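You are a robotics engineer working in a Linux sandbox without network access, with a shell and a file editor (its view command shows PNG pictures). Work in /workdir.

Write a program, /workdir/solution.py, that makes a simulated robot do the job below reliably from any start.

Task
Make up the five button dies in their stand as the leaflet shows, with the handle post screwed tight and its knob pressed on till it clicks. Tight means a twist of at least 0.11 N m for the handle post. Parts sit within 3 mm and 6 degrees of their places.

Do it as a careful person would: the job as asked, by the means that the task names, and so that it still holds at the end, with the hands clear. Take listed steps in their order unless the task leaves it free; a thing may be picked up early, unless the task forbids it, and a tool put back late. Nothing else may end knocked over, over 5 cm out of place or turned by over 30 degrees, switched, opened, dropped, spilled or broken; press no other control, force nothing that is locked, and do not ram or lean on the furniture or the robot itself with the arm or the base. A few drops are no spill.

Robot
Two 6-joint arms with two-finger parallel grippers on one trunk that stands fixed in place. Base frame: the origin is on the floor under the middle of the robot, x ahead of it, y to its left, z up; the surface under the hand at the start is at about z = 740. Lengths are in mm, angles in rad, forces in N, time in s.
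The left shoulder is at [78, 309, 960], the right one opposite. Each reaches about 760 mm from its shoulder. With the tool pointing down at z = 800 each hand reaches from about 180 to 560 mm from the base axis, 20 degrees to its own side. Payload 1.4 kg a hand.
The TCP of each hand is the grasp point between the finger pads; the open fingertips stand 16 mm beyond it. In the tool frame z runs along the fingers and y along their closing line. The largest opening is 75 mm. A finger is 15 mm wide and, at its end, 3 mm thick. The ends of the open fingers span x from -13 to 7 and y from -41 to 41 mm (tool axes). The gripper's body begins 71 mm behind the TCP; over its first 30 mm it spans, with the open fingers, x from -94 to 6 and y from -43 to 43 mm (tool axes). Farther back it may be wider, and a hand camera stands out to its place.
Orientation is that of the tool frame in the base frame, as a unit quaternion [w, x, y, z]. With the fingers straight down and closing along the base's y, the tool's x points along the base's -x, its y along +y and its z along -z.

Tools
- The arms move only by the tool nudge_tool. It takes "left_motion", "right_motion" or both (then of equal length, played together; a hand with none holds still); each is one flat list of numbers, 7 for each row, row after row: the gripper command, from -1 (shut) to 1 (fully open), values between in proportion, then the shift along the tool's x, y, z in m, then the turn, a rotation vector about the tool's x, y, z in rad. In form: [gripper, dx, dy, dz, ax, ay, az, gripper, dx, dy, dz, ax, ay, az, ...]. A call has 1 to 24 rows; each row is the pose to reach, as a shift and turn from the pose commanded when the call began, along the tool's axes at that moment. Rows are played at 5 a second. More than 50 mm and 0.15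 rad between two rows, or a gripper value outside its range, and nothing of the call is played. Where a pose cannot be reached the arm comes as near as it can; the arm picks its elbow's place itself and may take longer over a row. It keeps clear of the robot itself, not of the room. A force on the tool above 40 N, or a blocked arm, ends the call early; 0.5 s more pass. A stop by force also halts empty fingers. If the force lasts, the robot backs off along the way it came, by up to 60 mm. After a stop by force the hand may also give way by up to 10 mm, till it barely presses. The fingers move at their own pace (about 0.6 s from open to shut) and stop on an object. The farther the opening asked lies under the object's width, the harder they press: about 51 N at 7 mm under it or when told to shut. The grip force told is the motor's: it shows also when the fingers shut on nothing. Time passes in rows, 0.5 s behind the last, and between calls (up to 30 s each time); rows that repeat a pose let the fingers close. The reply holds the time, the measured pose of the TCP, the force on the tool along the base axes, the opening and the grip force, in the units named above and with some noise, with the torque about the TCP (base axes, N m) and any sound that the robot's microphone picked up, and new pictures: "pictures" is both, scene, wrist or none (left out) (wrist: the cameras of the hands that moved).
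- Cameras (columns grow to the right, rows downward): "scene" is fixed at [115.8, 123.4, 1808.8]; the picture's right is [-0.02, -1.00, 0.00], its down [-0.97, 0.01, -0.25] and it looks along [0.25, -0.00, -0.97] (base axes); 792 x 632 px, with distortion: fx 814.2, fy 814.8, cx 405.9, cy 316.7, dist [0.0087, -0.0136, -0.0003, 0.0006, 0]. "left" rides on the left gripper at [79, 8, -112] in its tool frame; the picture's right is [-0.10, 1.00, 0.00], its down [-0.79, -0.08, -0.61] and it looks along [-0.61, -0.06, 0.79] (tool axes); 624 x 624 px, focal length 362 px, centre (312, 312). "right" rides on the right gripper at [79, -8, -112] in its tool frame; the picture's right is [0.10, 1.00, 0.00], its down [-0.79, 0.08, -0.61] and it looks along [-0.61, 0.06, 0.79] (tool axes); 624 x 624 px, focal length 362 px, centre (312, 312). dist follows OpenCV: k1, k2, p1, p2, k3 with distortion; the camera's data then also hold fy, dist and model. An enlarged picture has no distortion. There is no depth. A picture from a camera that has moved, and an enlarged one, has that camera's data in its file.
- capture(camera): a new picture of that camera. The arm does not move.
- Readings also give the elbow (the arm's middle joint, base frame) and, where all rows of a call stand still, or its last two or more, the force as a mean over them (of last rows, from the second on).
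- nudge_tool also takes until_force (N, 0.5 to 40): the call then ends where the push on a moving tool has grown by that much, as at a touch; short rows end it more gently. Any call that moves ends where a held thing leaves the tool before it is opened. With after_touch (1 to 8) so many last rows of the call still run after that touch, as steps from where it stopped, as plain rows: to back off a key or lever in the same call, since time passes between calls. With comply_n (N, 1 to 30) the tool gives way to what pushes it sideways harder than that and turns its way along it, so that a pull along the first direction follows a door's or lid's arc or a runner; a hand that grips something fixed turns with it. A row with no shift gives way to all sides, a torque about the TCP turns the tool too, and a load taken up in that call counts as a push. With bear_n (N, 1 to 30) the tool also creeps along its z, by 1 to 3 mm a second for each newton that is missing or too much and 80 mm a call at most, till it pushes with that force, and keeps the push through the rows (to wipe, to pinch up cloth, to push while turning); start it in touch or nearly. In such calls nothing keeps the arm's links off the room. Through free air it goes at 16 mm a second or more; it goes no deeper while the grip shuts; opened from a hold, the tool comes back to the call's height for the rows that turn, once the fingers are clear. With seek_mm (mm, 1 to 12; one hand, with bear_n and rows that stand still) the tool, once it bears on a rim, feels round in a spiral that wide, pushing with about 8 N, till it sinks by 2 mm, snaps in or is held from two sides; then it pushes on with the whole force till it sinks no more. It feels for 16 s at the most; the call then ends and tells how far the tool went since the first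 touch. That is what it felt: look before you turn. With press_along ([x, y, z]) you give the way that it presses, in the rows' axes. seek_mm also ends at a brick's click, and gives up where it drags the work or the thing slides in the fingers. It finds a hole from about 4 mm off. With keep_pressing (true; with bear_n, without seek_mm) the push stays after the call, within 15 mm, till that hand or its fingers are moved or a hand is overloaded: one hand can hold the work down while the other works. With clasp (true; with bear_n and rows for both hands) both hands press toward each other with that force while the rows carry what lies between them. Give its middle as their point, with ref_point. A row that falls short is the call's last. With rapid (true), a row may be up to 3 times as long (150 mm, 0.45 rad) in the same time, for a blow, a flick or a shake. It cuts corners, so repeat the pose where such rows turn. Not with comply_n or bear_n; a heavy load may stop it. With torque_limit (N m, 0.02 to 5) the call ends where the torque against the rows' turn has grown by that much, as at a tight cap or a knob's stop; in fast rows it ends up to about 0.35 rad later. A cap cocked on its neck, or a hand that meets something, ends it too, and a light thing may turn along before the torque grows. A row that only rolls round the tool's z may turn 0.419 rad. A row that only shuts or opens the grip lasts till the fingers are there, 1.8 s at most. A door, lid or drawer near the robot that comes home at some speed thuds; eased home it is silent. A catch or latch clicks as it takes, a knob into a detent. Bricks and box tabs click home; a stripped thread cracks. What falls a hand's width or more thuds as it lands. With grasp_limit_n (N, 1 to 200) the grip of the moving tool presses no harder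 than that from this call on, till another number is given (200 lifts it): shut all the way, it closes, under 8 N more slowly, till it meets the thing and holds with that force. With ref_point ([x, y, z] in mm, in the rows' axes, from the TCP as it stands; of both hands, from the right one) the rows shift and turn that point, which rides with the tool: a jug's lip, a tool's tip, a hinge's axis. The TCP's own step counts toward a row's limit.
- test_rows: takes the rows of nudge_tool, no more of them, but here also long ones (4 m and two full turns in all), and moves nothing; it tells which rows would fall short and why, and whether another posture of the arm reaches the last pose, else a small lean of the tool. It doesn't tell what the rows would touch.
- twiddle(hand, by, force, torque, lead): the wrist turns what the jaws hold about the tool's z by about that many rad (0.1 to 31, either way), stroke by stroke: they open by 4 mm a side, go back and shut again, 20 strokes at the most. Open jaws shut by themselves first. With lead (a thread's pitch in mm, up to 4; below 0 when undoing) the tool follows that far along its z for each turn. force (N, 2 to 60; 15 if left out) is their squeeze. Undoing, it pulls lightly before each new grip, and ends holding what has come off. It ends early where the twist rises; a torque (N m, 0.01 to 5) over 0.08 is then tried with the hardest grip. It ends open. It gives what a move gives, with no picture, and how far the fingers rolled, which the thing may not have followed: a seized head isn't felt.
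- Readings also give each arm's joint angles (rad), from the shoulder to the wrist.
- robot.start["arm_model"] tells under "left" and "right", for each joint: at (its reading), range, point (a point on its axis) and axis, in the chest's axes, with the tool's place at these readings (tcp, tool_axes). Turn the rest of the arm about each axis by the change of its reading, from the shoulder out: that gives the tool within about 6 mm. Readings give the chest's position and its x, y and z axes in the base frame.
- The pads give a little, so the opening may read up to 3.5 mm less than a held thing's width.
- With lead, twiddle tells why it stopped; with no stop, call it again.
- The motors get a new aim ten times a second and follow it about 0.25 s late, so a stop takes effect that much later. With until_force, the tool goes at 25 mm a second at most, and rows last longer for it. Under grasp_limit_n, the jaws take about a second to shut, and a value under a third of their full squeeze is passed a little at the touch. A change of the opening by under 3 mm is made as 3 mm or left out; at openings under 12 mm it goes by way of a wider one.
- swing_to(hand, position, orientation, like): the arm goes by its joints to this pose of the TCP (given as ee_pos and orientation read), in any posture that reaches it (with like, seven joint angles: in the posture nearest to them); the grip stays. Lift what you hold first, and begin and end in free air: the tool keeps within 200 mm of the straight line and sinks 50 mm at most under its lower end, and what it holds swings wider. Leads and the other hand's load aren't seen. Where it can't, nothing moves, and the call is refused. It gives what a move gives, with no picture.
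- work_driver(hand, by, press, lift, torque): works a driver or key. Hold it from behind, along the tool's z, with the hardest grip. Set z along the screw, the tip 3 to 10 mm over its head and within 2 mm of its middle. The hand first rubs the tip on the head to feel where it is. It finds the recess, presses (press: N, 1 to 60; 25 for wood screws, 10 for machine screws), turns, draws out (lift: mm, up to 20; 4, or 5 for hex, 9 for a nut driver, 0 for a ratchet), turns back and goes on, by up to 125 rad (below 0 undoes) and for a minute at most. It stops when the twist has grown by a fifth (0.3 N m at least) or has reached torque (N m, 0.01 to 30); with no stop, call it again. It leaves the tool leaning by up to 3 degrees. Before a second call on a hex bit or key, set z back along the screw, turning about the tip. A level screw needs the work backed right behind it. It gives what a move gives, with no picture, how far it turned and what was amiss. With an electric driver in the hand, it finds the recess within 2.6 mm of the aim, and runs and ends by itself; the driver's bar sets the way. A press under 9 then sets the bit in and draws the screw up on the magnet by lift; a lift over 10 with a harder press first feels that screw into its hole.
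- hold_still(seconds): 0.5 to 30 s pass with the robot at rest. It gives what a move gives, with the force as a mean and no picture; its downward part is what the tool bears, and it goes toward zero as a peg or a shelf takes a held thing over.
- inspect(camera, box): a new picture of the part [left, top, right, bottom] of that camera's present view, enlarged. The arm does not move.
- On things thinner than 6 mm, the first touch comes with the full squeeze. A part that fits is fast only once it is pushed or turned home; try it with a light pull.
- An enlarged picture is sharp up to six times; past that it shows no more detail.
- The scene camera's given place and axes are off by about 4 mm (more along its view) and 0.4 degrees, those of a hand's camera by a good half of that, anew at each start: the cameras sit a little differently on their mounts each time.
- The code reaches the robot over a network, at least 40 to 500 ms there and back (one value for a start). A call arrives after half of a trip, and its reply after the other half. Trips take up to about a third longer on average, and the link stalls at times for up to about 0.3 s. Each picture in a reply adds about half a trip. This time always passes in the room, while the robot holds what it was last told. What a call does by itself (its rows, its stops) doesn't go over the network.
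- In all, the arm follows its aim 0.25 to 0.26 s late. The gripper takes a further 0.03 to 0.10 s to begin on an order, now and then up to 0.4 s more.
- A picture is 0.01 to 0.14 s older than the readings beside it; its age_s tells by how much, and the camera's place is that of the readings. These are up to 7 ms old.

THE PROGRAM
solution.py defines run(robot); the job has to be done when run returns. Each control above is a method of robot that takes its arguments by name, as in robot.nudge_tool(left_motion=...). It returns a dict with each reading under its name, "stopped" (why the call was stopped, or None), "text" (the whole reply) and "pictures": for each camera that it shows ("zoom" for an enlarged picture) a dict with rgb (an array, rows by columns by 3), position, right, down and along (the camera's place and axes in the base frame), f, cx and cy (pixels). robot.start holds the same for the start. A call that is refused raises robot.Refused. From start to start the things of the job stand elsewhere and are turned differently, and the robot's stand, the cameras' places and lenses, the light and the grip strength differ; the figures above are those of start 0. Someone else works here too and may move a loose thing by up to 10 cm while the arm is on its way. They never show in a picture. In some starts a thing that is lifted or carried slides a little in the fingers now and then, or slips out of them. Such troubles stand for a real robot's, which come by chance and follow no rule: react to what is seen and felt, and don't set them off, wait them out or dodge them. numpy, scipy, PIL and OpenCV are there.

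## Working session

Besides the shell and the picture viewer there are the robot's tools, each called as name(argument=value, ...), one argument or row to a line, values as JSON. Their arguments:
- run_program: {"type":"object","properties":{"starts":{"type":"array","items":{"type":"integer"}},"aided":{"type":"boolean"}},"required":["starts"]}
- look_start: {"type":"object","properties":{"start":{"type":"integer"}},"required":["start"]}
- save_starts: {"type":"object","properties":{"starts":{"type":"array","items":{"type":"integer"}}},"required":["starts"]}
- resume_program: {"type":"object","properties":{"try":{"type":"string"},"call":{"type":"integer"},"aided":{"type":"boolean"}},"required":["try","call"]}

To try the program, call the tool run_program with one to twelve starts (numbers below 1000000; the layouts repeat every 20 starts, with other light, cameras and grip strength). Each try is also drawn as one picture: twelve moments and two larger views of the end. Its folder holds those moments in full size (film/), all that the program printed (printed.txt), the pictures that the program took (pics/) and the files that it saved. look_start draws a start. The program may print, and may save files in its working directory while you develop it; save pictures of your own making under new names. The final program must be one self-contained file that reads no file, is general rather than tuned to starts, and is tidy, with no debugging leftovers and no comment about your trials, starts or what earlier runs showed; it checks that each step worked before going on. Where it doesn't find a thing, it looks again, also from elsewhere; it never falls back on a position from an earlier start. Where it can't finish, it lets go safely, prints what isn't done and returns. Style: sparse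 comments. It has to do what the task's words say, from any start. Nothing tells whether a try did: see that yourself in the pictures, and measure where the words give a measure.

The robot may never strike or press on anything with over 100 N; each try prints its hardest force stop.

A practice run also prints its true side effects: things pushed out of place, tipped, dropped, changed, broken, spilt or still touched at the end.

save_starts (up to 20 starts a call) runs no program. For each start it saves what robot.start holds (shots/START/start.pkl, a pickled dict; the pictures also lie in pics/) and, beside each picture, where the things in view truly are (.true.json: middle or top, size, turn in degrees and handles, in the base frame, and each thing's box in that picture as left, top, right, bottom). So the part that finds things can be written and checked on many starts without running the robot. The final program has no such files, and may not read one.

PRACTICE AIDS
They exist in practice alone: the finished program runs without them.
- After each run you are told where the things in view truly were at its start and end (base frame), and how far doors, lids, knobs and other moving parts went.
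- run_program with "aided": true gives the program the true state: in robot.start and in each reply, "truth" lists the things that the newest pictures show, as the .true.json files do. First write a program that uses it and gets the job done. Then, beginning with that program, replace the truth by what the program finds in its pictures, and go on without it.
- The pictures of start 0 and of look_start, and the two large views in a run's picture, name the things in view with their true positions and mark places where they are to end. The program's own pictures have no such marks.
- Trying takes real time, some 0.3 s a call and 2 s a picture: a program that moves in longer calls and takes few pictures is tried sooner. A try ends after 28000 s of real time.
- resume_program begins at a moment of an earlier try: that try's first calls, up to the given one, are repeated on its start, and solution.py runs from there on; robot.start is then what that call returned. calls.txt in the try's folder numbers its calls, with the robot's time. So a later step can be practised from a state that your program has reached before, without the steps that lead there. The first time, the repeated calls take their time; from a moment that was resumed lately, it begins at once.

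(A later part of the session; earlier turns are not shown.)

```bash
cd /workdir && cat src/e_arm.py src/f_plan.py
```

```text
def tool_axes(yaw, pitch):
    """Fingers down, leaning by `pitch` toward the heading `yaw`."""
    return rot(yaw * UP) @ rot([0, -pitch, 0]) @ np.diag([-1.0, 1, -1])


def heading(R):
    return np.arctan2(-R[..., 0, 1], R[..., 1, 1])


def finger_points(gap, points=FINGER):
    return [(points + (0, gap / 2, 0)) * (1, side, 1) for side in (1, -1)]


class Arm(Body):
    """One arm. Its pose is the hand's true one: the reading plus an error that depends on the joints."""
    JOINTS = [0, 1, 3, 4, 5, 6]
    DRIFT = sigmas(1.3, 1.3, 0.35, 0.35)
    PLAY = np.array([3.0, 1.5, 1.5, 1.5, 3.0, 3.0]) * 1e-3
    LAG = np.array([0, 0, -2.5])

    def __init__(self, robot, belief, side):
        self.robot, self.belief, self.side, self.parent = robot, belief, side, None
        start, model = robot.start, robot.start["arm_model"][side]
        chest = Pose(start["chest position"], np.transpose(start["chest axes"]))
        self.at, self.limits, points, axes = (np.array(model[k])[self.JOINTS] for k in ("at", "range", "point", "axis"))
        self.points, self.axes = chest(points), unit(axes @ chest.R.T)
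        self.rest = chest @ Pose(model["tcp"], Rotation.from_matrix(np.transpose(model["tool_axes"])).as_matrix())
        self.block = belief.grow(54)
        belief.fade(self.block, 0, np.r_[np.full(6, 0.025), sigmas(4, 5, 1.3, 1.3),
                                         np.tile(sigmas(3, 3, 0.7, 0.7), 6), self.DRIFT])
        self.q, self.held, self.opening, self.sounds = self.at, None, 75.0, []
        self.take(start)
        self.command, self.in_step = self.reading, True
        self.tone = np.array([-0.15, -0.16, 5.05])
        self.camera = Body(belief)
        self.camera.put(self.reading.inv() @ Picture(start["pictures"][side]).pose, np.zeros(6), self)
        self.fingers = Thing(belief, "fingers", [Wire(path) for path in finger_points(self.gap)], 50)
        self.fingers.put(Pose(), sigmas(2, 2.3, 0.2, 0.2), self)
        self.fingers.behind_fingers = False

    def take(self, reply):
        """Takes in the readings; the farther the joints went, the less is known of their error."""
        w, x, y, z = reply[self.side + "_orientation"]
        self.reading = Pose(reply[self.side + "_ee_pos"], Rotation.from_quat([x, y, z, w]).as_matrix())
        self.gap, self.stopped = reply[self.side + "_finger_gap"], reply["stopped"]
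        self.force, self.torque = np.array(reply[self.side + "_wrist_force"]), np.array(reply[self.side + "_torque"])
        q = np.array(reply[self.side + "_joint angles"])[self.JOINTS]
        change, self.q = np.abs(q - self.q), q
        self.basis = self.error_basis(q[None])[0]
        keep, drift = np.exp(-norm(change) / 0.7), self.block[-6:]
        self.belief.fade(drift, keep, self.DRIFT * np.sqrt(1.02 - keep ** 2))
        play = self.basis[:, :6] * np.minimum(self.PLAY, change / 2)
        self.belief.P[np.ix_(drift, drift)] += play @ play.T
        return reply

    def chain(self, q):
        """Tool positions, tool axes, Jacobians and joint origins for rows of joint angles."""
        R, t, origins, axes = np.eye(3)[None], np.zeros((len(q), 3)), [], []
        for angle, point, axis in zip((q - self.at).T, self.points, self.axes):
            origins.append(R @ point + t)
            R = R @ Rotation.from_rotvec(np.outer(angle, axis)).as_matrix()
            axes.append(R @ axis)
            t = origins[-1] - R @ point
        p = R @ self.rest.p + t
        return p, R @ self.rest.R, np.stack([np.c_[np.cross(a, p - o), a] for a, o in zip(axes, origins)], -1), origins

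    def error_basis(self, q):
        same = np.tile(np.eye(6), (len(q), 1, 1))
        linear = [same * d[:, None, None] for d in (q - self.at).T]
        return np.concatenate([self.chain(q)[2], same] + linear + [same], 2)

    def pose(self):
        return self.reading.moved(self.basis @ self.belief.x[self.block])

    def motion(self, point):
        M = np.zeros((6, len(self.belief.x)))
        M[:, self.block] = carry(point - self.pose().p) @ self.basis
        return M

    def tool(self):
        return self.fingers.pose()

    def azimuth(self, p):
        return np.arctan2(p[..., 1] - self.points[0, 1], p[..., 0] - self.points[0, 0])

    def radius(self, p):
        return norm(p[..., :2] - self.points[0, :2])

    def solve(self, goals):
        """Joint angles for true tool poses, and how much room (rad) they leave; below 0 is out of reach."""
        hands = [goal @ self.fingers.local().inv() for goal in goals]
        p, R = np.array([h.p for h in hands]), np.array([h.R for h in hands])
        q = np.tile([0, 0.5, 1.7, 0.9, np.pi / 2, 0], (len(p), 1))
        q[:, 0] = self.azimuth(p) * self.axes[0, 2]
        q[:, 5] = wrap(heading(R) - self.azimuth(p)) * np.sign(self.axes[5, 2])
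        for _ in range(14):
            at, axes, J, origins = self.chain(q)
            error = self.error_basis(q) @ self.belief.x[self.block]
            turn = Rotation.from_rotvec(-error[:, 3:]) * Rotation.from_matrix(R @ axes.transpose(0, 2, 1))
            miss = np.c_[p - error[:, :3] - at, 200 * turn.as_rotvec()]
            J[:, 3:] *= 200
            step = (J.transpose(0, 2, 1) @ np.linalg.solve(J @ J.transpose(0, 2, 1) + 30 * np.eye(6), miss[..., None]))[..., 0]
            q += step / np.maximum(1, np.abs(step).max(1) / 0.4)[:, None]
        upper, fore = unit(origins[2] - origins[1]), unit(origins[3] - origins[2])
        bend = np.arcsin(np.clip((np.cross(upper, fore) * unit(J[:, 3:, 2])).sum(1), -1, 1))
        bend = np.where((upper * fore).sum(1) > 0, np.abs(bend), 1.5)
        room = np.minimum(np.minimum(q - self.limits[:, 0], self.limits[:, 1] - q).min(1), (bend - 0.35) / 2)
        return q, np.where(norm(miss) < 1, room, -1)

    def reading_for(self, goal, q=None):
        """What the arm would read with the tool truly at `goal`, near the joint angles q."""
        basis = self.basis if q is None else self.error_basis(q[None])[0]
        return (goal @ self.fingers.local().inv()).moved(-basis @ self.belief.x[self.block])

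    def nudge(self, commands, **options):
        grip, back = float(np.clip(self.opening / 37.5 - 1, -1, 1)), self.command.inv()
        rows = [[grip, *step.p / 1000, *rotvec(step.R)] for step in (back @ pose for pose in commands)]
        reply = self.take(self.robot.nudge_tool(**{self.side + "_motion": np.ravel(rows).tolist()}, **options))
        short = re.search(r"out of reach.*?row (\d+)", reply["text"])
        self.command = commands[int(short[1]) - 1 if short else -1]
        self.sounds += str(reply.get("heard") or "").replace(",", " ").split()
        if self.stopped or options.keys() & {"bear_n", "comply_n"}:
            self.command, self.in_step = self.reading, False
        elif short and int(short[1]) < len(commands) and norm(self.command.minus(commands[-1])) > 0:
            self.stopped = "out of reach"
        return reply

    def play(self, commands, **options):
        """Runs through commanded poses, one to a row; False if the robot stopped short."""
        for i in range(0, len(commands), 24):
            self.nudge(commands[i:i + 24], **options)
            if self.stopped:
                return False
        return True

    def line(self, start, end, step, turn=0.12):
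        d = end.minus(start)
        count = int(max(norm(d[:3]) / step, norm(d[3:]) / turn)) + 1
        return [start.moved(d * (i + 1) / count) for i in range(count)]

    def ease(self, *goals, step=1.5, **options):
        """Goes on slowly through true poses, keeping the lag that the joints have taken up."""
        lag = self.command.minus(self.reading)
        targets = [self.command] + [self.reading_for(goal).moved(lag) for goal in goals]
        step = max(step, sum(norm(a.p - b.p) for a, b in zip(targets, targets[1:])) / (24 - len(goals)))
        return self.play(sum((self.line(a, b, step, 0.03) for a, b in zip(targets, targets[1:])), []), **options)

    def shift(self, d, step=8.0, **options):
        return self.play(self.line(self.command, self.command.moved(np.asarray(d, float)), step), **options)

    def grip(self, opening):
        self.opening = opening
        self.play([self.command] * 3)

    def slant(self, point):
        """The way from which places are approached, so that the shoulder's play is always taken up alike."""
        return UP + polar(0.25, self.azimuth(point) + np.pi / 2)

    def picture(self, data=None):
        picture = Picture(data or self.nudge([self.command], pictures="wrist")["pictures"][self.side])
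        self.tone = picture.balance(self.tone)
        picture.pose = self.camera.pose()
        tool = self.tool()
        for finger in finger_points(self.gap, np.r_[FINGER, FINGER_ROOT]):
            cv2.fillConvexPoly(picture.blocked, cv2.convexHull(np.int32(picture.project(tool(finger)))), 1)
        body = grid([9, -90], [-75, 75], [-58, -125])
        cv2.fillConvexPoly(picture.blocked, cv2.convexHull(np.int32(picture.project(tool(body)))), 2)
        picture.blocked = cv2.dilate(picture.blocked, np.ones((7, 7), np.uint8))
        picture.mask_platform()
        return picture

    def mask(self, picture):
        """Marks what this arm hides in the fixed camera's picture."""
        joints = np.concatenate(self.chain(self.q[None])[3])
        for a, b in zip(joints, joints[1:]):
            ends = [tuple(int(x) for x in picture.project(point)) for point in (a, b)]
            cv2.line(picture.blocked, *ends, 2, int(100 * picture.scale(b)))
        hand = np.r_[self.tool()(self.cloud(self.gap)[0]), joints[-1:]]
        cv2.fillConvexPoly(picture.blocked, cv2.convexHull(np.int32(picture.project(hand))), 2)

    def cloud(self, gap):
        """Points on the hand in the tool frame, and the least room that each needs."""
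        outline = np.r_[FINGER_ROOT[1:2], FINGER, FINGER_ROOT[2:]]
        fingers = [Wire(path).lines(None, 8)[0] for path in finger_points(gap, outline)]
        backs = [Wire(path).lines(None, 10)[0] for path in finger_points(gap, np.array([(-15, 5, 4), (-70, 25, -62)]))]
        half = max(45, gap / 2 + 25)
        body = grid(np.linspace(-94, 9, 8), np.linspace(-half, half, 8), [-65])
        camera = self.camera.local()(grid([-20, 0, 20], [-20, 0, 20], [-30, 6]))
        upper = [grid([-94, 9], [-45, 0, 45], [-100]), ring(85, -165, 10) - (44, 0, 0)]
        points = np.concatenate(fingers + backs + [body, camera] + upper)
        return points, np.clip((14 - points[:, 2]) / 12, 0, 4)


class Planner:
    """Chooses how the hand stands at each place and how it gets there."""
    YAWS = np.arange(0, 360, 15) * DEG
    PITCHES = np.array([-20, -10, 0, 10, 20, 30]) * DEG
    FINGERTIP = np.array([0.5, 0, 16])

    def __init__(self, world, shoulder):
        self.world, self.shoulder, self.shunned = world, shoulder, []

    def from_robot(self, points):
        """Distance of each point from the robot's platform and shoulders."""
        x, y, z = np.moveaxis(points, -1, 0)
        return np.minimum(outside(x - PLATFORM[0] - 3, z - PLATFORM[2]),
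                          np.hypot(x - self.shoulder[0], np.abs(y) - self.shoulder[1]) - 62)

    def clearance(self, points, ignore=()):
        """Distance of each point from the robot, the table and all that stands on it."""
        flat = points.reshape(-1, 3)
        room = np.minimum(flat[:, 2] - TABLE - 2, self.from_robot(flat))
        for thing in self.world.things:
            if thing.placed and thing not in ignore:
                near = norm(flat - thing.pose()(thing.middle)) < 1.4 * thing.radius + 30
                room[near] = np.minimum(room[near], thing.distance(flat[near]))
        return room.reshape(points.shape[:-1])

    def grasp(self, part, pitch):
        """The tool's pose in the part's frame."""
        return Pose(part.hold * UP, tool_axes(0, pitch)) @ Pose(-self.FINGERTIP)

    def costs(self, arm, part, place, grasp, yaws=YAWS, rise=60):
        """How good each heading is for holding the part at this place; infinite where it won't do."""
        tools = [place @ Pose(R=rot(yaw * UP)) @ grasp for yaw in yaws]
        q, room = arm.solve(tools + [tool.raised(rise) for tool in tools])
        room = room.reshape(2, -1).min(0)
        costs = np.where(room > 0.04, 0.25 / np.maximum(room, 0.04) + 0.4 * q[:len(yaws), 5] ** 2, np.inf)
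        cloud, need = arm.cloud(min(part.width + 12, 75))
        for i in np.flatnonzero(np.isfinite(costs)):
            eye = tools[i](arm.camera.local().p)
            rim = place(part.depth * UP) + unit((eye - place.p) * (1, 1, 0)) * (part.shape.radius + 6)
            points = np.r_[tools[i](cloud), rim + np.outer(np.linspace(0.05, 0.8, 12), eye - rim)]
            free = self.clearance(points, [part])
            spare = free[:len(cloud)] - need
            costs[i] += 6 * np.exp(-spare[cloud[:, 2] < 8].min() / 4) + 3 * max(0.5 - spare.min(), 0)
            costs[i] += (free[len(cloud):].min() < 0) * (1 + (self.from_robot(points[len(cloud):]).min() < 0))
            costs[i] += sum(2.5 * (norm(d[:2]) < 40 and norm(d[3:]) < 0.3)
                            for d in (pose.minus(tools[i]) for who, pose in self.shunned if who is arm))
            if spare.min() < -2:
                costs[i] = np.inf
        return costs

    def stroke(self, arm, part, place, grasp):
        """The headings between which the hand can turn the part clockwise in one go."""
        yaws = arm.azimuth(place.p) + span(1.8, 0.15)
        free = self.costs(arm, part, place, grasp, yaws, 8) < 6
        longest = max(np.split(np.arange(len(yaws)), np.flatnonzero(np.diff(free)) + 1), key=lambda run: free[run].sum())
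        return yaws[longest[-1] if free.any() else 0], yaws[longest[0]]

    def pitch_costs(self, arm, part, place, turning=False):
        if arm.radius(place.p) > 640:
            return np.full(len(self.PITCHES), np.inf)
        grasps = [self.grasp(part, pitch) for pitch in self.PITCHES]
        best = np.array([self.costs(arm, part, place, grasp).min() for grasp in grasps])
        if turning:
            turns = np.array([np.subtract(*self.stroke(arm, part, place, grasp)) for grasp in grasps])
            return best + np.abs(self.PITCHES) / 0.1 + np.where(turns > 0.5, 12 / np.maximum(turns, 0.5) - 3.3, np.inf)
        return best + ((self.PITCHES - 0.12) / 0.3) ** 2

    def viewpoint(self, arm, point, distance, turn):
        """A pose from which the hand's camera sees the point, or None."""
        options = grid(span(1.6, 0.4), span(0.6, 0.15), [0, 30, 60])
        options = options[np.argsort(np.abs(options - (turn, 0, 0)) @ (1, 2, 0.01))]
        goals = [Pose(point, tool_axes(arm.azimuth(point) + yaw, pitch)) @ Pose(-(distance + more) * UP)
                 for yaw, pitch, more in options]
        cloud = arm.cloud(75)[0]
        for goal, room in zip(goals, arm.solve([goal.raised(15) for goal in goals])[1]):
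            sight = np.linspace(goal(arm.camera.local().p), point - (min(point[0] - 175, 50), 0, 0), 12)
            if room > 0.12 and self.clearance(goal(cloud)).min() > 20 and outside(*(sight - PLATFORM).T[::2]).min() > 0:
                return goal

    def stand_off(self, arm, pose, target):
        """How far the hand must stay out for its camera to see the target past the platform."""
        eye, edge = pose(arm.camera.local().p), PLATFORM[0] + 6
        share = (eye[2] - PLATFORM[2]) / (eye[2] - target[2])
        passing = eye[0] + share * (max(target[0], edge) - eye[0])
        return np.array([np.clip((edge - passing) / (1 - share), 0, 55), 0, 0])

    def free_spots(self, part, arms):
        """Yields level places among the trays with room for the fingers, the handiest for these arms first."""
        world = self.world
        corners = [t.pose()(t.shapes[0].path) for t in world.trays if t.placed] + [world.stand.pose()(ring(130, 0))]
        hull = cv2.convexHull(np.float32(np.concatenate(corners)[:, :2]))
        spots = grid(np.arange(*world.AREA[0], 15), np.arange(*world.AREA[1], 15), [0])
        spots = spots[[cv2.pointPolygonTest(hull, tuple(p), True) > 35 for p in spots[:, :2]]]
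        spots[:, 2] = world.floor(spots)
        room = np.min([t.distance(spots + 5 * UP) + (8 if t in world.trays else 0)
                       for t in world.things if t.placed and t is not part], 0) - part.shape.radius
        worth = sum((arm.radius(spots) - 330) ** 2 for arm in arms) / 1e4 + np.where(room > 17, 0, np.inf)
        worth += np.maximum(30 - room, 0) / 8 + np.maximum(270 - spots[:, 0], 0) / 25
        while np.isfinite(worth.min()):
            yield Pose(spots[worth.argmin()])
            worth[norm(spots - spots[worth.argmin()]) < 40] = np.inf

    def route(self, arms, part, seat):
        """The arm and pitch that take the part next, and the spot to set it down on if not its seat."""
        picks = [self.pitch_costs(arm, part, part.pose()) for arm in arms]
        seats = [self.pitch_costs(arm, part, seat, part.kind == "post") for arm in arms]
        options = [((pick + put).min(), arm, (pick + put).argmin(), None) for arm, pick, put in zip(arms, picks, seats)]
        if min(option[0] for option in options) > 5 and not part.entered:
            giver, taker = np.argmin([c.min() for c in picks]), np.argmin([c.min() for c in seats])
            for spot in islice(self.free_spots(part, (arms[giver], arms[taker])), 5):
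                first = picks[giver] + self.pitch_costs(arms[giver], part, spot)
                second = self.pitch_costs(arms[taker], part, spot) + seats[taker]
                options.append((0.3 * first.min() + second.min() + 2.5, arms[giver], first.argmin(), spot))
        cost, arm, pitch, spot = min(options, key=lambda option: option[0])
        note("route", part.name, arm.side, round(cost, 1), self.PITCHES[pitch] / DEG, spot and spot.p, np.array([o[0] for o in options]))  # dbg
        if not np.isfinite(cost):
            raise Unfinished(f"no hand can bring the {part.name} to its place")
        return arm, self.PITCHES[pitch], spot

    @staticmethod
    def within_reach(arm, tools):
        """Commands for a row of tool poses, leaning outward where the wrist would be at its end."""
        leans = np.zeros(len(tools))
        for _ in range(8):
            leaning = [tool.moved(np.r_[0, 0, 0, polar(lean, arm.azimuth(tool.p) - np.pi / 2)])
                       for tool, lean in zip(tools, leans)]
            joints, room = arm.solve(leaning)
            if room.min() > 0.04:
                break
            leans += 0.06 * (room <= 0.04)
            leans = np.maximum(leans, maximum_filter1d(leans, 3) - 0.06)
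        return [arm.reading_for(tool, q) for tool, q in zip(leaning, joints)]

    def path(self, arm, goal, last=14.0):
        """Commands that rise, cross no higher than needed and come down to `last` mm short of the goal."""
        start, near = arm.tool(), goal.moved(last * arm.slant(goal.p))
        (q,), (room,) = arm.solve([near])
        if room < 0:
            raise Mishap("a pose is out of reach")
        count = int(max(norm(near.p - start.p) / 16, np.abs(q - arm.q).max() / 0.07)) + 2
        t = np.linspace(0, 1, count)[:, None]
        joints = arm.q + t * (q - arm.q)
        errors = arm.error_basis(joints) @ arm.belief.x[arm.block]
        tools = [Pose(p, R).moved(e) @ arm.fingers.local() for p, R, e in zip(*arm.chain(joints)[:2], errors)]
        ends = (1 - t) * start.minus(tools[0]) + t * near.minus(tools[-1])
        tools = [tool.moved(d) for tool, d in zip(tools, ends)]
        cloud = arm.cloud(max(arm.gap, arm.opening))[0]
        if arm.held:
            body = [ring(arm.held.shape.radius, z, 10) for z in (0, arm.held.shape.height / 2)]
            cloud = np.r_[cloud, (start.inv() @ arm.held.pose())(np.concatenate(body))]
        heights, ignore = np.array([tool.p[2] for tool in tools]), [t for t in self.world.parts if t.parent is arm]
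        points = np.array([tool(cloud) for tool in tools])
        crossing = norm((near.p - start.p)[:2]) > 25
        shifts = np.outer(np.maximum(TABLE + 58 - points[..., 2].min(1), 0) * crossing, UP)
        margin = 14 if crossing or abs(q[5] - arm.q[5]) > 0.2 else 1
        todo = np.arange(count)
        while len(todo) and shifts.max() < 220:
            todo = todo[self.clearance(points[todo] + shifts[todo, None], ignore).min(1) < margin]
            beside = self.from_robot(points[todo] + shifts[todo, None] + margin * UP).min(1) < margin
            outward = polar(4, arm.azimuth(points[todo, 0]) / 2)
            shifts[todo] += np.where(beside[:, None], outward, 7 * UP)
        need = maximum_filter1d(heights + shifts[:, 2], 5)
        shifts[:, 2] = np.minimum(np.maximum.accumulate(need), np.maximum.accumulate(need[::-1])[::-1]) - heights
        way = self.within_reach(arm, [tool.moved(shift) for tool, shift in zip(tools, shifts)])
        way[0] = way[0].raised(4 * crossing)
        rows = arm.line(arm.command, way[0], 12) + way[:1]
        for pose in way[1:] + way[-1:]:
            rows += arm.line(rows[-1], pose, 30)
        rows += arm.line(rows[-1], arm.reading_for(near, q).moved(arm.LAG), 12)
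        return rows, arm.reading_for(goal, q).moved(arm.LAG)
```

```bash
cd /workdir && cat src/g_job.py
```

```text
class Job:
    def __init__(self, robot):
        self.robot, self.world = robot, World()
        self.arms = [Arm(robot, self.world.belief, side) for side in ("left", "right")]
        self.stand, self.planner = self.world.stand, Planner(self.world, self.arms[0].points[0])
        self.scene, self.scene_tone = Body(self.world.belief), self.arms[0].tone
        self.scene.put(Picture(robot.start["pictures"]["scene"]).pose, sigmas(3, 6, 0.3, 0.3))
        self.done, self.goal = [], None

    def missing(self, things=None):
        return [thing for thing in things or self.world.things if not thing.known]

    def overview(self, data=None):
        picture = Picture(data or self.robot.capture(camera="scene")["pictures"]["scene"])
        self.scene_tone, picture.pose = picture.balance(self.scene_tone), self.scene.pose()
        picture.mask_platform()
        for arm in self.arms:
            arm.mask(picture)
        while found := self.world.search(picture, self.missing(self.world.furniture)):
            views = self.world.align(picture, self.scene, found, together=False)
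            show("scene", picture, views)  # dbg

    def look(self, arm):
        """Corrects the belief by a picture and searches it for missing things; returns how well each thing fits."""
        world, belief, picture = self.world, self.world.belief, arm.picture()
        for part in world.parts:
            if part.parent is None:
                part.loosen(sigmas(0.1, 0, 0, 0))
        before = arm.tool()  # dbg
        prior = belief.copy()
        for _ in range(2):
            belief.x, belief.P = (a.copy() for a in prior)
            things = [t for t, _ in world.poses() if t is not world.leaflet]
            views = world.align(picture, arm.camera, [t for t in things if t.behind_fingers or t is arm.held])
            gone = [v.thing for v in views if v.thing.parent is None and v.thing is not arm.held and v.absent()]
            for thing in gone:
                thing.known = False
                note("lost", thing.name)  # dbg
            if not gone:
                break
        views = [self.slid(arm, v) if v.thing.parent is arm else v for v in views if v.thing.known]
        found = world.search(picture, [t for t in self.missing() if t is not world.leaflet])
        views += world.align(picture, arm.camera, found, together=False)
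        for thing in found:
            thing.loosen(sigmas(1.5, 0, 0, 0))
        show(arm.side, picture, views, arm.tool().minus(before), found)  # dbg
        for view in views:
            world.vote(view)
        world.rename()
        return {view.thing: view.match() for view in views}

    def slid(self, arm, view):
        """Tests whether the held part has slid in the fingers; returns the view that fits better."""
        belief, prior = self.world.belief, self.world.belief.copy()
        view.thing.loosen(np.array([4, 0.2, 4, 0.01, 0.12, 0.01]))
        for other in self.world.align(view.picture, arm.camera, [view.thing], together=False):
            if other.match() > view.match() + 0.12:
                note("SLID", view.match(), other.match(), other.pose.minus(view.pose))  # dbg
                return other
        belief.x, belief.P = prior
        return view

    def travel(self, arm, goal):
        for other in self.arms:
            if other is not arm:
                self.park(other)
        self.goal = arm, goal
        self.go(arm, goal)

    def go(self, arm, goal):
        rows, end = self.planner.path(arm, goal)
        arrived = arm.play(rows) and arm.play(arm.line(arm.command, end, 1.6), until_force=25)
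        self.check_hold(arm)
        if not arrived:
            reason = arm.stopped
            arm.shift(15 * UP)
            raise Mishap(f"the {arm.side} arm was stopped: {reason}")
        note("went", arm.side, len(rows), "lag", arm.command.minus(arm.reading)[:3], "off", arm.tool().minus(goal)[:3])  # dbg
        if not arm.in_step or norm(arm.command.p - arm.reading.p) > 14:
            arm.command, arm.in_step = arm.reading.moved(arm.LAG), True

    def park(self, arm):
        turn = np.copysign(40 * DEG, arm.points[0, 1])
        goal = Pose(arm.points[0] * (1, 1, 0) + polar(290, turn, TABLE + 200), tool_axes(turn, 0))
        if norm(goal.p - arm.tool().p) > 40:
            self.go(arm, goal)

    def view(self, point, distance=165, turn=0.0):
        """Looks at a point with the nearer hand that can; returns that arm or None."""
        for arm in sorted(self.arms, key=lambda a: a.radius(point)):
            goal = self.planner.viewpoint(arm, point, distance, turn)
            if goal:
                arm.opening = 75
                try:
                    self.travel(arm, goal)
                except Mishap as mishap:
                    print(mishap)
                return arm

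    def find(self, things):
        """Looks from one place after another until these things are known."""
        world = self.world
        sweep = [np.array([x, y, TABLE]) for y in (100, 260, 420, 580, -60, -220, -380) for x in (220, 380, 520)]
        for distance, turn in ((165, 0.0), (125, 0.8), (125, -0.8)):
            spots = [t.pose().p for t in self.missing(things) if t.placed]
            rest = [t.pose()([x, y, 0]) for t in world.trays if t.known for x in (-80, 80) for y in (-50, 50)] + sweep
            for spot in spots + (sorted(rest, key=lambda p: norm(p - spots[0])) if spots else rest):
                if not self.missing(things):
                    return
                if arm := self.view(spot, distance, turn):
                    self.look(arm)
        if self.missing(things):
            raise Unfinished("not found: " + ", ".join(t.name for t in self.missing(things)))

    def survey(self):
        world, pictures = self.world, self.robot.start["pictures"]
        self.overview(pictures["scene"])
        for arm in self.arms:
            picture = arm.picture(pictures[arm.side])
            picture.blocked[:] = 0
            views = world.align(picture, arm.camera, [arm.fingers], together=False)
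            show("fingers", picture, views, arm.fingers.local().minus(Pose()))  # dbg
        if self.missing(world.furniture):
            for arm in self.arms:
                self.park(arm)
            self.overview()
        spots = [t.pose()([x, 0, 0]) for t in world.trays if t.known for x in (-55, 70)]
        for spot in sorted(spots + [self.stand.pose().p] * self.stand.known, key=lambda p: p[1]):
            if arm := self.view(spot):
                self.look(arm)
        self.find([self.stand] + world.parts)

    def seat(self, part, height=0.0):
        return Pose(self.stand.pose()(part.seat + height * UP))

    def pick(self, arm, part, pitch):
        planner, grasp = self.planner, self.planner.grasp(part, pitch)
        arm.opening, rise = min(part.width + 18, 75), part.shape.height - part.hold + 14
        for _ in range(4):
            costs = planner.costs(arm, part, part.pose(), grasp)
            if not np.isfinite(costs.min()):
                raise Mishap(f"no room to grasp the {part.name}")
            yaw = planner.YAWS[costs.argmin()]
            turned = Pose(R=rot(yaw * UP)) @ grasp
            over = (part.pose() @ turned).raised(rise - 10).moved(10 * arm.slant(part.pose().p))
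            aside = planner.stand_off(arm, over, part.pose().p + (-part.shape.radius, 0, part.hold))
            self.travel(arm, over.moved(aside).raised(min(aside[0], 10)))
            if self.look(arm).get(part, 0) < self.world.SEEN or not part.known:
                part.known = False
                raise Mishap(f"the {part.name} is not where it was")
            goal = part.pose() @ turned
            still_free = planner.costs(arm, part, part.pose(), grasp, [yaw])[0] < costs.min() + 3
            if still_free and norm((goal.p + aside - arm.tool().p)[:2]) < 12:
                break
        else:
            raise Mishap(f"the hand did not get over the {part.name}")
        if not arm.ease(goal.raised(rise - (8 if aside.any() else 12)), goal, step=2.5, until_force=20):
            arm.shift(rise * UP)
            raise Mishap(f"the fingers met something at the {part.name}")
        note("at grasp off", arm.tool().minus(goal)[:3], "lag", arm.command.minus(arm.reading)[:3], aside[0])  # dbg
        self.take_hold(arm, part)

    def in_hand(self, arm):
        """The tool's pose in the held part's frame, turned to heading 0."""
        grasp = arm.held.pose().inv() @ arm.tool()
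        return Pose(R=rot(-heading(grasp.R) * UP)) @ grasp

    def aim(self, arm, place, yaw):
        return Pose(place.p, rot(yaw * UP)) @ self.in_hand(arm)

    def check_hold(self, arm):
        part = arm.held
        if part and arm.gap < 0.55 * part.width:
            part.put(Pose(part.pose().p * (1, 1, 0) + TABLE * UP), sigmas(50, 1, 1, 0))
            arm.held, part.known, part.behind_fingers = None, False, True
            note("SLIP", part.name, part.pose().p, arm.tool().p); self.robot.capture(camera="scene")  # dbg
            arm.shift(25 * UP)
            raise Mishap(f"the {part.name} slipped out of the fingers")

    def bring(self, arm, place, height):
        """Carries the held part to `height` over a place and looks; returns the hand's heading."""
        part = arm.held
        for _ in range(4):
            planned = place()
            grasp = Pose(part.hold * UP, self.in_hand(arm).R) @ Pose(-self.planner.FINGERTIP)
            costs = self.planner.costs(arm, part, planned, grasp)
            if not np.isfinite(costs.min()):
                raise Mishap(f"no room to put the {part.name}")
            yaw = self.planner.YAWS[costs.argmin()]
            self.travel(arm, self.aim(arm, planned.raised(height).moved(10 * arm.slant(planned.p)), yaw))
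            self.look(arm)
            if not self.stand.known:
                raise Mishap("the stand is not where it was")
            note("in hand", (arm.tool().inv() @ part.pose())(part.hold * UP), (arm.tool().inv() @ part.pose()).R[:, 2])  # dbg
            still_free = self.planner.costs(arm, part, place(), grasp, [yaw])[0] < costs.min() + 3
            if still_free and norm((place().p - part.pose().p)[:2]) < 12:
                return yaw
        raise Mishap(f"the {part.name} did not get over its place")

    def let_go(self, arm, part):
        part.attach(None)
        arm.grip(min(part.width + 12, 75))
        arm.held, part.behind_fingers = None, True
        arm.shift((part.shape.height - part.hold + 16) * UP)

    def lower(self, arm, depth):
        """Lowers the held part by about `depth` and on until it rests, then takes the push off again."""
        arm.shift(-(depth + 1) * UP, 2.0, until_force=25)
        for _ in range(4):
            before = arm.reading.p[2]
            arm.shift(-3 * UP, 1.5, until_force=25)
            note("lower", before - arm.reading.p[2], arm.force, arm.command.minus(arm.reading)[:3])  # dbg
            if before - arm.reading.p[2] < 1:
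                break
        arm.shift(2.5 * UP)

    def set_down(self, arm, spot):
        part = arm.held
        yaw = self.bring(arm, lambda: spot, 6)
        arm.ease(self.aim(arm, spot.raised(5), yaw), until_force=20)
        self.lower(arm, part.pose().p[2] - spot.p[2])
        note("set down", part.pose().p - spot.p, arm.force)  # dbg
        self.check_hold(arm)
        self.let_go(arm, part)
        part.put(Pose(part.pose().p * (1, 1, 0) + spot.p[2] * UP), sigmas(2.5, 0.15, 0.2, 0))

    def put_aside(self, arm):
        """Frees the hand after a mishap."""
        part = arm.held
        if part.entered:
            return self.let_go(arm, part)
        for spot in islice(self.planner.free_spots(part, [arm]), 12):
            try:
                return self.set_down(arm, spot)
            except Mishap as mishap:
                print(mishap)
            if not arm.held:
                return
        self.lower(arm, part.pose().p[2] - self.world.floor(part.pose().p[None])[0])
        self.let_go(arm, part)

    def enter(self, arm):
        """Brings the held part's foot into what guides it."""
        part = arm.held

        def off():
            return part.pose().p - self.seat(part, part.depth).p

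        for attempt in range(6):
            yaw = self.bring(arm, lambda: self.seat(part), part.depth + 2)
            arm.ease(self.aim(arm, self.seat(part, part.depth + 2), yaw))
            self.check_hold(arm)
            self.look(arm)
            note("above seen", off(), part.pose().tilt() / DEG)  # dbg
            if norm(off()[:2]) > 2.0 + 0.5 * attempt:
                continue
            arm.shift(-(off()[2] + 7) * UP, 1.5, until_force=25)
            for _ in range(3):
                note("pushed", off(), arm.force)  # dbg
                self.check_hold(arm)
                if off()[2] < -3:
                    part.entered = part.kind in FASTENED
                    return
                self.look(arm)
                note("blocked", off())  # dbg
                across = off() * (1, 1, 0)
                arm.shift(-across - 2 * unit(across) - 1.5 * UP, 0.8)
        raise Mishap(f"the {part.name} does not go in")

    def seated(self, arm, part):
        """Whether the part sits in its place, seen by this arm where it is and, in doubt, from elsewhere."""
        fit = 0
        for turn, doubt in ((None, sigmas(0.5, 4, 2, 0)), (0.8, sigmas(2, 8, 5, 0)), (-0.8, sigmas(2, 8, 5, 0))):
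            arm = self.view(self.seat(part, part.middle[2]).p, 90, turn) if turn else arm
            if arm:
                part.put(Pose(part.seat), doubt, self.stand)
                fit, pose = self.look(arm).get(part, 0), part.local()
                off = pose.p - part.seat
                note("seated?", part.name, off, pose.tilt() / DEG, fit)  # dbg
                if fit > 0.5 and norm(off[:2]) < 2 and -4 < off[2] < 3.5 and pose.tilt() < 5 * DEG:
                    part.put(Pose(np.r_[pose.p[:2], part.seat[2]]), sigmas(0.25, 0.15, 0.4, 0), self.stand)
                    return True
        if fit < 0.5 and not part.entered:
            part.attach(None)
            part.known = False
        return False

    def drop_in(self, arm):
        part = arm.held
        self.enter(arm)
        arm.shift((self.seat(part).p[2] - part.pose().p[2] - 3) * UP, 2.0, until_force=25)
        note("home", part.pose().p - self.seat(part).p, arm.force)  # dbg
        self.let_go(arm, part)

    def press_on(self, arm):
        knob = arm.held
        arm.sounds.clear()
        if not knob.entered:
            self.enter(arm)
        start = arm.command
        while "snap" not in arm.sounds and arm.force[2] < 35 and start.p[2] - arm.command.p[2] < 90 and not arm.stopped:
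            arm.shift(-5 * UP, 1.7)
            note("press", knob.pose().p - self.seat(knob).p, arm.force, arm.command.minus(arm.reading)[:3])  # dbg
        arm.shift((arm.reading.p[2] - arm.command.p[2] - 4) * UP)
        self.let_go(arm, knob)
        if "snap" not in arm.sounds:
            raise Mishap("the knob did not click")

    def take_hold(self, arm, part):
        """Shuts the fingers on a part that stands between them and sees how it sits."""
        arm.grip(0)
        note("gap", arm.gap, part.width)  # dbg
        if not -3.5 < arm.gap - part.width < 1.5:
            if part.kind in SIZED:
                part.votes += [3 * (abs(arm.gap + 1.2 - t.width) < 1) for t in self.world.sizes(part.kind)]
                self.world.rename()
            arm.grip(min(part.width + 18, 75))
            arm.shift((part.shape.height - part.hold + 14) * UP)
            raise Mishap(f"the fingers missed the {part.name}")
        arm.held, part.behind_fingers = part, False
        if part.parent is None:
            part.loosen(sigmas(1.2, 0.2, 1.5, 0))
        self.look(arm)
        part.attach(arm)
        part.loosen(sigmas(0.15, 0.15, 0.4, 0.4))
        note("in hand", (arm.tool().inv() @ part.pose())(part.hold * UP), (arm.tool().inv() @ part.pose()).R[:, 2])  # dbg

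    def swivel(self, arm, grasp, foot, yaw, press=0.0, step=0.13, **options):
        """Turns the hand to a heading about the upright axis through `foot`."""
        middle = arm.azimuth(foot.p)
        first, yaw = middle + wrap(np.array([heading(arm.tool().R), yaw]) - middle)
        yaws = np.linspace(first, yaw, int(abs(yaw - first) / step) + 2)[1:]
        goals = [Pose(foot.p, rot(a * UP)) @ grasp for a in yaws]
        rows = [arm.command]
        for goal, q in zip(goals, arm.solve(goals)[0]):
            rows += arm.line(rows[-1], arm.reading_for(goal, q).moved(arm.LAG - press * UP), 30, 0.145)
        return arm.play(rows[1:], **options)

    def tight(self, arm, post):
        """Twists in small steps; True once the wrist bears well over the twist asked for."""
        grasp, foot, yaw = self.in_hand(arm), post.pose(), heading(arm.tool().R)
        for i in range(1, 15):
            self.swivel(arm, grasp, foot, yaw - 0.03 * i, 2.0)
            arm.play([arm.command] * 3)
            note("twist", arm.torque, arm.command.minus(arm.reading)[5] * 100)  # dbg
            if arm.torque[2] > TWIST + 0.16:
                return True
        return False

    def screw(self, arm, pitch):
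        post, stand = arm.held, self.stand
        if not post.entered:
            self.enter(arm)
            arm.shift(-5 * UP, 1.5)
        grasp, turned = self.planner.grasp(post, pitch), 0.0

        def foot():
            return self.seat(post, stand.pose().inv()(post.pose().p)[2] - post.seat[2])

        while turned < 60:
            first, last = self.planner.stroke(arm, post, foot(), grasp)
            if not arm.held:
                for _ in range(2):
                    self.swivel(arm, grasp, foot(), first)
                    self.look(arm)
                    if norm((arm.tool() @ grasp.inv()).p - foot().p) < 4:
                        break
                self.take_hold(arm, post)
            stopped = not self.swivel(arm, self.in_hand(arm), foot(), last, 3.0, torque_limit=0.22)
            turned += max(first - last, 0.7)
            post.attach(stand)
            post.loosen(sigmas(0.5, 1.5, 1, 0))
            stand.loosen(sigmas(1.5, 0, 0, 2))
            self.look(arm)
            note("stroke", turned, first, last, stopped, post.local().p - post.seat, post.local().tilt() / DEG, arm.torque)  # dbg
            tight = stopped and post.local().p[2] - post.seat[2] < 1.5 and self.tight(arm, post)
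            arm.grip(post.width + 20)
            arm.held, post.behind_fingers = None, True
            if tight:
                costs = self.planner.costs(arm, post, foot(), grasp)
                self.swivel(arm, grasp, foot(), self.planner.YAWS[costs.argmin()])
                return self.let_go(arm, post)
        raise Unfinished("the post does not come tight")

    def advance(self, part):
        """Takes the part one step on; True once it sits in its place."""
        self.find([self.stand])
        fell_at_seat = part.placed and not part.known and norm((part.pose().p - self.seat(part).p)[:2]) < 20
        if fell_at_seat and self.seated(None, part) and part.kind not in FASTENED:
            return True
        self.find([part])
        arm, pitch, spot = self.planner.route(self.arms, part, self.seat(part))
        self.pick(arm, part, pitch)
        if spot:
            self.set_down(arm, spot)
            return False
        if part.kind == "post":
            self.screw(arm, pitch)
        elif part.kind == "knob":
            self.press_on(arm)
        else:
            self.drop_in(arm)
        return self.seated(arm, part)

    def fit(self, part):
        self.planner.shunned = []
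        for _ in range(14):
            self.goal = None
            try:
                if self.advance(part):
                    return
            except (Mishap, self.robot.Refused) as mishap:
                print(mishap)
                self.planner.shunned += [self.goal] if self.goal else []
                self.free_hands()
        raise Unfinished(f"the {part.name} could not be fitted")

    def free_hands(self):
        for arm in self.arms:
            if arm.held:
                self.put_aside(arm)

    def work(self):
        if not self.stand.placed:
            self.survey()
        for part in self.world.parts:
            if part not in self.done:
                checkpoint(self, part.name)  # dbg
                if CONFIG.get("on"): go_on(self, part); continue  # dbg
                self.fit(part)
                self.done.append(part)
        for arm in self.arms:
            self.park(arm)


def run(robot):
    job = Job(robot)
    try:
        job.work()
    except Unfinished as reason:
        print("Not finished:", reason)
```

```bash
cd /workdir && cat src/z_debug.py build.py ed.py replay.py cpl.py t5.py mont.py lg.py; ls runs | tr '\n' ' '; df -h /workdir | tail -1; nproc
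```

```text
import pickle as _pk, time as _tm, traceback as _tb, io as _io, os as _os, sys as _sys
np.set_printoptions(suppress=True, linewidth=220, precision=2)
_S = dict(n=0, log=[], out=None, t0=_tm.time(), t=0.0, truth={})
def note(*a):
    s = '%4d ' % _S['n'] + ' '.join('%.2f' % x if isinstance(x, float) else str(x) for x in a)
    if _S['out'] is None: _S['out'] = open('notes.txt', 'w')
    _S['out'].write(s + '\n'); _S['out'].flush()
_print = print
def print(*a): note('PRINT', *a); _print(_S['n'], *a)
def _short(t): return t.kind[0] + str(list(DIES).index(t.colour)) if getattr(t, 'colour', '') else t.name
def show(tag, picture, views, d=None, found=()):
    note('look', tag, ' '.join('%s%s:%.0f' % ('+' if v.thing in found else '', _short(v.thing), 100 * v.match()) + ('/%.1f' % v.share if v.share < .6 else '') for v in views), *(() if d is None else (d[:3].round(1), (d[3:] / DEG).round(1))))
    im = cv2.resize(picture.rgb[:, :, ::-1].astype(np.uint8), None, fx=2, fy=2, interpolation=cv2.INTER_CUBIC)
    for v in views:
        for u in v.uv: cv2.circle(im, tuple(np.rint((u * 2 + .5) * 16).astype(int)), 20, (255, 0, 255) if v.thing.behind_fingers else (255, 255, 0), -1, cv2.LINE_AA, 4)
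    cv2.imwrite('o%04d_%s.jpg' % (_S['n'], tag), im, [cv2.IMWRITE_JPEG_QUALITY, 85])
    _S['log'].append(('look', _S['n'], tag, (picture.pose.p, picture.pose.R), [(v.thing.name, v.pose.p, v.pose.R, v.match(), v.share) for v in views]))
class _P(_pk.Pickler):
    def persistent_id(self, o):
        if isinstance(o, _Robot): return 'robot'
        if isinstance(o, type) and globals().get(o.__name__) is o and o.__module__ == Job.__module__: return o.__name__
class _U(_pk.Unpickler):
    def persistent_load(self, k): return _S['robot'] if k == 'robot' else globals()[k]
def checkpoint(job, tag):
    note('=====', tag, 'sim %.0f real %.0f cpu %.0f' % (_S['t'], _tm.time() - _S['t0'], _tm.process_time()))
    job.world.last = None
    with open('cp%04d.pkl' % _S['n'], 'wb') as f: _P(f).dump(job)
    _dump()
def _dump(): _pk.dump(_S['log'], open('log.pkl', 'wb'))
class _Robot:
    def __init__(self, r): self.r, self.start, self.Refused = r, r.start, r.Refused
    def __getattr__(self, k):
        f = getattr(self.r, k)
        def call(**a):
            try: r = f(**a)
            except self.Refused as e: note('REFUSED', k, e); raise
            finally: _S['n'] += 1
            _S['t'] = r.get('time_s', _S['t'])
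            c = {x: y for x, y in r.items() if x != 'pictures'}; c['pictures'] = {x: {u: w for u, w in y.items() if u != 'rgb'} for x, y in (r.get('pictures') or {}).items()}
            _S['log'].append(('call', _S['n'], k, a, c))
            extra = [l for l in r['text'].splitlines() if not l.startswith(('left_', 'right_', 'time_s', 'chest', 'left joints', 'right joints'))]
            if extra and k != 'capture': note('   text', k, ' | '.join(extra)[:400])
            return r
        return call
def go_on(job, part):
    job.done.append(part)
    if any(t.colour == part.colour for t in _S.setdefault('bad', [])): return
    try: job.fit(part)
    except Unfinished as e:
        print('FAILED', part.name, e); _S['bad'].append(part); job.robot.capture(camera='scene')
        if any(a.held for a in job.arms) or len(_S['bad']) > 1: raise
_run = run
def run(robot):
    _S['robot'] = r = _Robot(robot)
    _pk.dump(dict(robot.start), open('start.pkl', 'wb'))
    try:
        if 'cp' in CONFIG:
            job = _U(open('/workdir/runs/' + CONFIG['cp'], 'rb')).load(); _S['n'] = int(CONFIG['cp'][-8:-4])
            w = job.world
            for t, f in zip(w.things, [make_stand(Belief()), make_leaflet(Belief()), make_tray(Belief()), make_tray(Belief())] + make_parts(Belief())):
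                for k, v in f.__dict__.items():
                    if k in ('shapes', 'shape', 'width', 'middle', 'radius', 'swatches', 'slack', 'seat', 'depth', 'hold', 'turns') or not hasattr(t, k): setattr(t, k, v)
            globals()['Job'].__new__ = staticmethod(lambda c, *a: job); Job.__init__ = lambda *a: None
        if 'exp' in CONFIG: exec(open('/workdir/' + CONFIG['exp']).read(), globals()); experiment(Job(r))
        else: _run(r)
    except Exception:
        note(_tb.format_exc()); _print(_tb.format_exc()[-600:])
    note('END sim %.0f real %.0f cpu %.0f rss %d' % (_S['t'], _tm.time() - _S['t0'], _tm.process_time(), __import__('resource').getrusage(0).ru_maxrss / 1024)); _dump()
import glob,re,sys
def source(debug=True,upto='y'):
    s=''.join(open(f).read() for f in sorted(glob.glob('/workdir/src/[a-%s]_*.py'%upto)))
    if not debug: s=''.join(l for l in s.splitlines(True) if not l.rstrip().endswith('# dbg'))
    return s
if __name__=='__main__':
    final='final' in sys.argv
    s=source(not final)
    if not final: s+='\nCONFIG=%r\n'%dict(a.split('=') for a in sys.argv[1:])+open('/workdir/src/z_debug.py').read()
    open('/workdir/solution.py','w').write(s); compile(s,'solution.py','exec'); print(len(s.splitlines()),'lines')
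def sub(p,*pairs):
    p='/workdir/src/'+p; s=open(p).read()
    for a,b in zip(pairs[::2],pairs[1::2]):
        assert s.count(a)==1,(p,a,s.count(a)); s=s.replace(a,b)
    open(p,'w').write(s)
def method(p,name,text):
    """replace the method or function `name` (first match) by text"""
    import re
    p='/workdir/src/'+p; s=open(p).read()
    m=re.search(r'^( *)def %s\(.*?(?=^\n+(?:\1| {0,3})(?:def |class |@)|\Z)'%name,s,re.S|re.M)
    assert m,name
    open(p,'w').write(s[:m.start()]+text.strip('\n')+'\n'+s[m.end():] if text else s[:m.start()-1]+s[m.end():])
"""replay(run, n): job state just before the look of call n, by replaying logged replies from the nearest checkpoint"""
import os; os.environ['OPENBLAS_NUM_THREADS']='1'
import glob,pickle,sys,numpy as np,build
from PIL import Image
def load(cwd='/workdir/v/rp'):
    os.makedirs(cwd,exist_ok=True); os.chdir(cwd)
    import types; m=types.ModuleType('sol'); sys.modules['sol']=m
    exec(compile(build.source(True)+'\nCONFIG={}\n'+open('/workdir/src/z_debug.py').read(),'sol','exec'),m.__dict__); return m
class Stop(BaseException): pass
class Fake:
    class Refused(Exception): pass
    def __init__(s,run,n,stop):
        s.dir=run; s.n=n; s.stop=stop
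        s.calls={l[1]:l for l in pickle.load(open(run+'/log.pkl','rb')) if l[0]=='call'}
        s.start=None
        files=sorted(glob.glob(run+'/pics/*.png'),key=lambda f:int(os.path.basename(f).split('_')[0]))
        ns=[n for n in sorted(s.calls) if s.calls[n][4]['pictures']]
        s.files=dict(zip(ns[::-1],files[::-1]))
        if os.path.exists(run+'/start.pkl'): s.start=pickle.load(open(run+'/start.pkl','rb'))
    def __getattr__(s,k):
        def f(**a):
            s.n+=1
            if s.n>s.stop or s.n not in s.calls: raise Stop
            l=s.calls[s.n]; r=dict(l[4]); r['pictures']={}
            if bool(a.get('pictures'))!=bool(l[3].get('pictures')) or k!=l[2]: print('DIVERGED at',s.n,k,l[2])
            for c,d in l[4]['pictures'].items():
                r['pictures'][c]=dict(d,rgb=np.array(Image.open(s.files[s.n]).convert('RGB')))
            return r
        return f
def replay(m,run,n,hook=None):
    run="/workdir/runs/"+run
    cps=[int(f[-8:-4]) for f in glob.glob(run+'/cp*.pkl')]; k=max([c for c in cps if c<n],default=0)
    r=m._Robot(Fake(run,k,n)); m._S['robot']=r; m._S['n']=k
    job=m._U(open(run+'/cp%04d.pkl'%k,'rb')).load() if k else m.Job(r)
    pic=m.Arm.picture; out={}
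    def picture(arm,data=None):
        p=pic(arm,data)
        if m._S['n']==n and hook is None: out.update(arm=arm,picture=p); raise Stop
        return p
    m.Arm.picture=picture
    try: job.work()
    except Stop: pass
    m.Arm.picture=pic
    return job,out.get('arm'),out.get('picture')
import replay,pickle,numpy as np
m=replay.load()
def cp(run,n):
    class R: start=pickle.load(open('/workdir/runs/%s/start.pkl'%run,'rb')); Refused=KeyError
    m._S['robot']=m._Robot(R); return m._U(open('/workdir/runs/%s/cp%04d.pkl'%(run,n),'rb')).load()
"""dry run of routes and paths with a perfect fake robot"""
import replay,pickle,sys,numpy as np,time
from scipy.spatial.transform import Rotation
m=replay.load('/tmp/t5'); Pose,rot,UP=m.Pose,m.rot,m.UP
O=pickle.load(open('/workdir/m3.pkl','rb'))
class R:
    Refused=KeyError; t=0
    def nudge_tool(s,**a):
        arm=[x for x in job.arms if x.side+'_motion' in a][0]; rows=np.reshape(a[arm.side+'_motion'],(-1,7)); s.t+=.2*len(rows)+.9
        P=[arm.command@Pose(r[1:4]*1000,rot(r[4:])) for r in rows]; q,room=arm.solve(P)
        d=[b.minus(a) for a,b in zip([arm.command]+P,P)]
        if max(np.linalg.norm(x[:3]) for x in d)>50 or max(np.linalg.norm(x[3:]) for x in d)>.15: print('   ROW TOO LONG',cur)
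        if room.min()<0.0: print('   REACH',cur,arm.side,room.min().round(2),P[room.argmin()].p.round(),q[room.argmin()].round(2))
        e=P[-1].moved(-arm.LAG); x,y,z,w=Rotation.from_matrix(e.R).as_quat(); Q=np.zeros(7); Q[arm.JOINTS]=q[-1]
        gap=max(arm.opening,cur_part.width-1 if cur_part else 0); k=arm.side
        return {k+'_orientation':[w,x,y,z],k+'_ee_pos':e.p,k+'_finger_gap':gap,'stopped':None,k+'_wrist_force':[0,0,0],k+'_torque':[0,0,0],k+'_joint angles':Q,'text':''}
def layout(i):
    global job,r
    r=R(); r.start=pickle.load(open(f'/workdir/shots/{i}/start.pkl','rb')); job=m.Job(r); w=job.world; m.show=lambda *a:0; job.overview(r.start['pictures']['scene'])
    T={k:Pose(*v) for k,v in O[i].items()}; d=T['p1'].p-T['s0'].p; F=Pose(T['p1'].p,rot([0,0,np.arctan2(d[1],d[0])])); T['post']=Pose(F([92,0,0])); T['knob']=Pose(F([-92,-74,0])); T.setdefault('p4',Pose(F([92,-74,0])))
    d=T['a0'].p-T['s1'].p
    w.trays[0].put(Pose(F.p-4*UP,F.R),np.zeros(6)); w.trays[1].put(Pose(T['s3'].p-4*UP,rot([0,0,np.arctan2(d[1],d[0])])),np.zeros(6)); w.stand.put(T['stand'],np.zeros(6))
    for p in w.parts: p.put(T[m._short(p)],np.zeros(6))
    job.look=lambda arm:{t:1 for t in w.things}
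    return job
if __name__=='__main__':
  for i in eval(sys.argv[1]):
    cur,cur_part='',None; job=layout(i); w=job.world; out=[]; t0=time.time()
    def note(*a):
        if a[0]=='route': out.append('%s:%s%d%s(%.0f)'%(m._short(cur_part),a[2][0],a[4],'*' if a[5] is not None else '',a[3]))
    m.note=note; m.print=lambda *a:print('   ',cur,*a)
    def screw(arm,pitch):
        job.enter(arm); f,l=job.planner.stroke(arm,arm.held,job.seat(arm.held),job.planner.grasp(arm.held,pitch)); out.append('stroke %.1f'%(f-l)); arm.shift(-7*UP); job.let_go(arm,arm.held)
    job.screw=screw; job.press_on=job.drop_in
    job.lower=lambda arm,depth:arm.shift(-depth*UP)
    for t in w.trays:
        for x in (-55,70):
            if not job.planner.viewpoint(min(job.arms,key=lambda a:a.radius(t.pose()([x,0,0]))),t.pose()([x,0,0]),165,0): print('no view',t.pose()([x,0,0]))
    for p in w.parts:
        cur,cur_part=p.name,p
        try: job.fit(p)
        except m.Unfinished as e: print('   XXXX',cur,e); [setattr(a,'held',None) for a in job.arms]; p.put(Pose(p.seat),np.zeros(6),w.stand)
    print(i,w.stand.pose().p[:2].round(),'sim %.0f cpu %.0f'%(r.t,time.time()-t0),' '.join(o for o in out if not o.endswith(('(1)','(2)','(3)'))),flush=True)
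import cv2,sys,numpy as np,os
def mont(ims,out,cols=4,w=480,labels=None):
    T=[]
    for i,im in enumerate(ims):
        lab=labels[i] if labels else ''
        if isinstance(im,str): lab=lab or os.path.basename(im); im=cv2.imread(im)
        s=w/max(im.shape[:2]); im=cv2.resize(im,None,fx=s,fy=s,interpolation=cv2.INTER_AREA if s<1 else cv2.INTER_CUBIC)
        c=np.zeros((w,w,3),np.uint8); c[:im.shape[0],:im.shape[1]]=im[:w,:w]
        cv2.putText(c,str(lab),(4,16),0,.55,(0,0,0),3);cv2.putText(c,str(lab),(4,16),0,.55,(0,255,255),1); T.append(c)
    while len(T)%cols: T.append(np.zeros((w,w,3),np.uint8))
    cv2.imwrite(out,np.vstack([np.hstack(T[i:i+cols]) for i in range(0,len(T),cols)]))
if __name__=='__main__': mont(sys.argv[4:],sys.argv[1],int(sys.argv[2]),int(sys.argv[3]))
import pickle,sys,numpy as np
np.set_printoptions(suppress=True,linewidth=250,precision=2)
run=sys.argv[1]; a,b=(int(sys.argv[2]),int(sys.argv[3])) if len(sys.argv)>2 else (0,9999)
import glob
run=glob.glob('/workdir/runs/%03d_*'%int(run))[0]
for l in pickle.load(open(run+'/log.pkl','rb')):
    if l[0]=='call' and a<=l[1]<=b:
        _,n,k,args,r=l
        side='left' if ('left_motion' in args or args.get('hand')=='left') else 'right'
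        if k=='hold_still': side=sys.argv[4] if len(sys.argv)>4 else 'left'
        rows=np.reshape(args.get(side+'_motion',np.zeros(7)),(-1,7))
        o={x:y for x,y in args.items() if 'motion' not in x}
        if side+'_ee_pos' in r:
            print(n,k[:5],side[0],'t%.1f'%r['time_s'],len(rows),'g%.2f'%rows[-1,0],rows[-1,1:4]*1000,rows[-1,4:],o,'->',np.array(r[side+'_ee_pos']),'F',np.array(r[side+'_wrist_force']),'T',np.array(r[side+'_torque']),r[side+'_finger_gap'],r[side+'_gripper_force'],r['stopped'] or '')
        else: print(n,k,o)
002_start1 003_start0 004_start0 005_start0 006_start0 006_start1 006_start11 007_start0 007_start11 008_start0 009_start0 010_start0 011_start0 012_start0 013_start0 014_start0 015_start0 016_start0 017_start0 018_start1 018_start10 018_start2 018_start3 018_start4 018_start5 018_start6 018_start7 018_start8 018_start9 019_start9 020_start11 020_start12 020_start13 020_start14 020_start15 020_start16 020_start17 020_start19 020_start3 020_start9 021_start15 022_start0 022_start12 022_start14 022_start15 022_start20 022_start3 022_start34 022_start9 /dev/vda        252G  4.2G   77G   6% /
2
```

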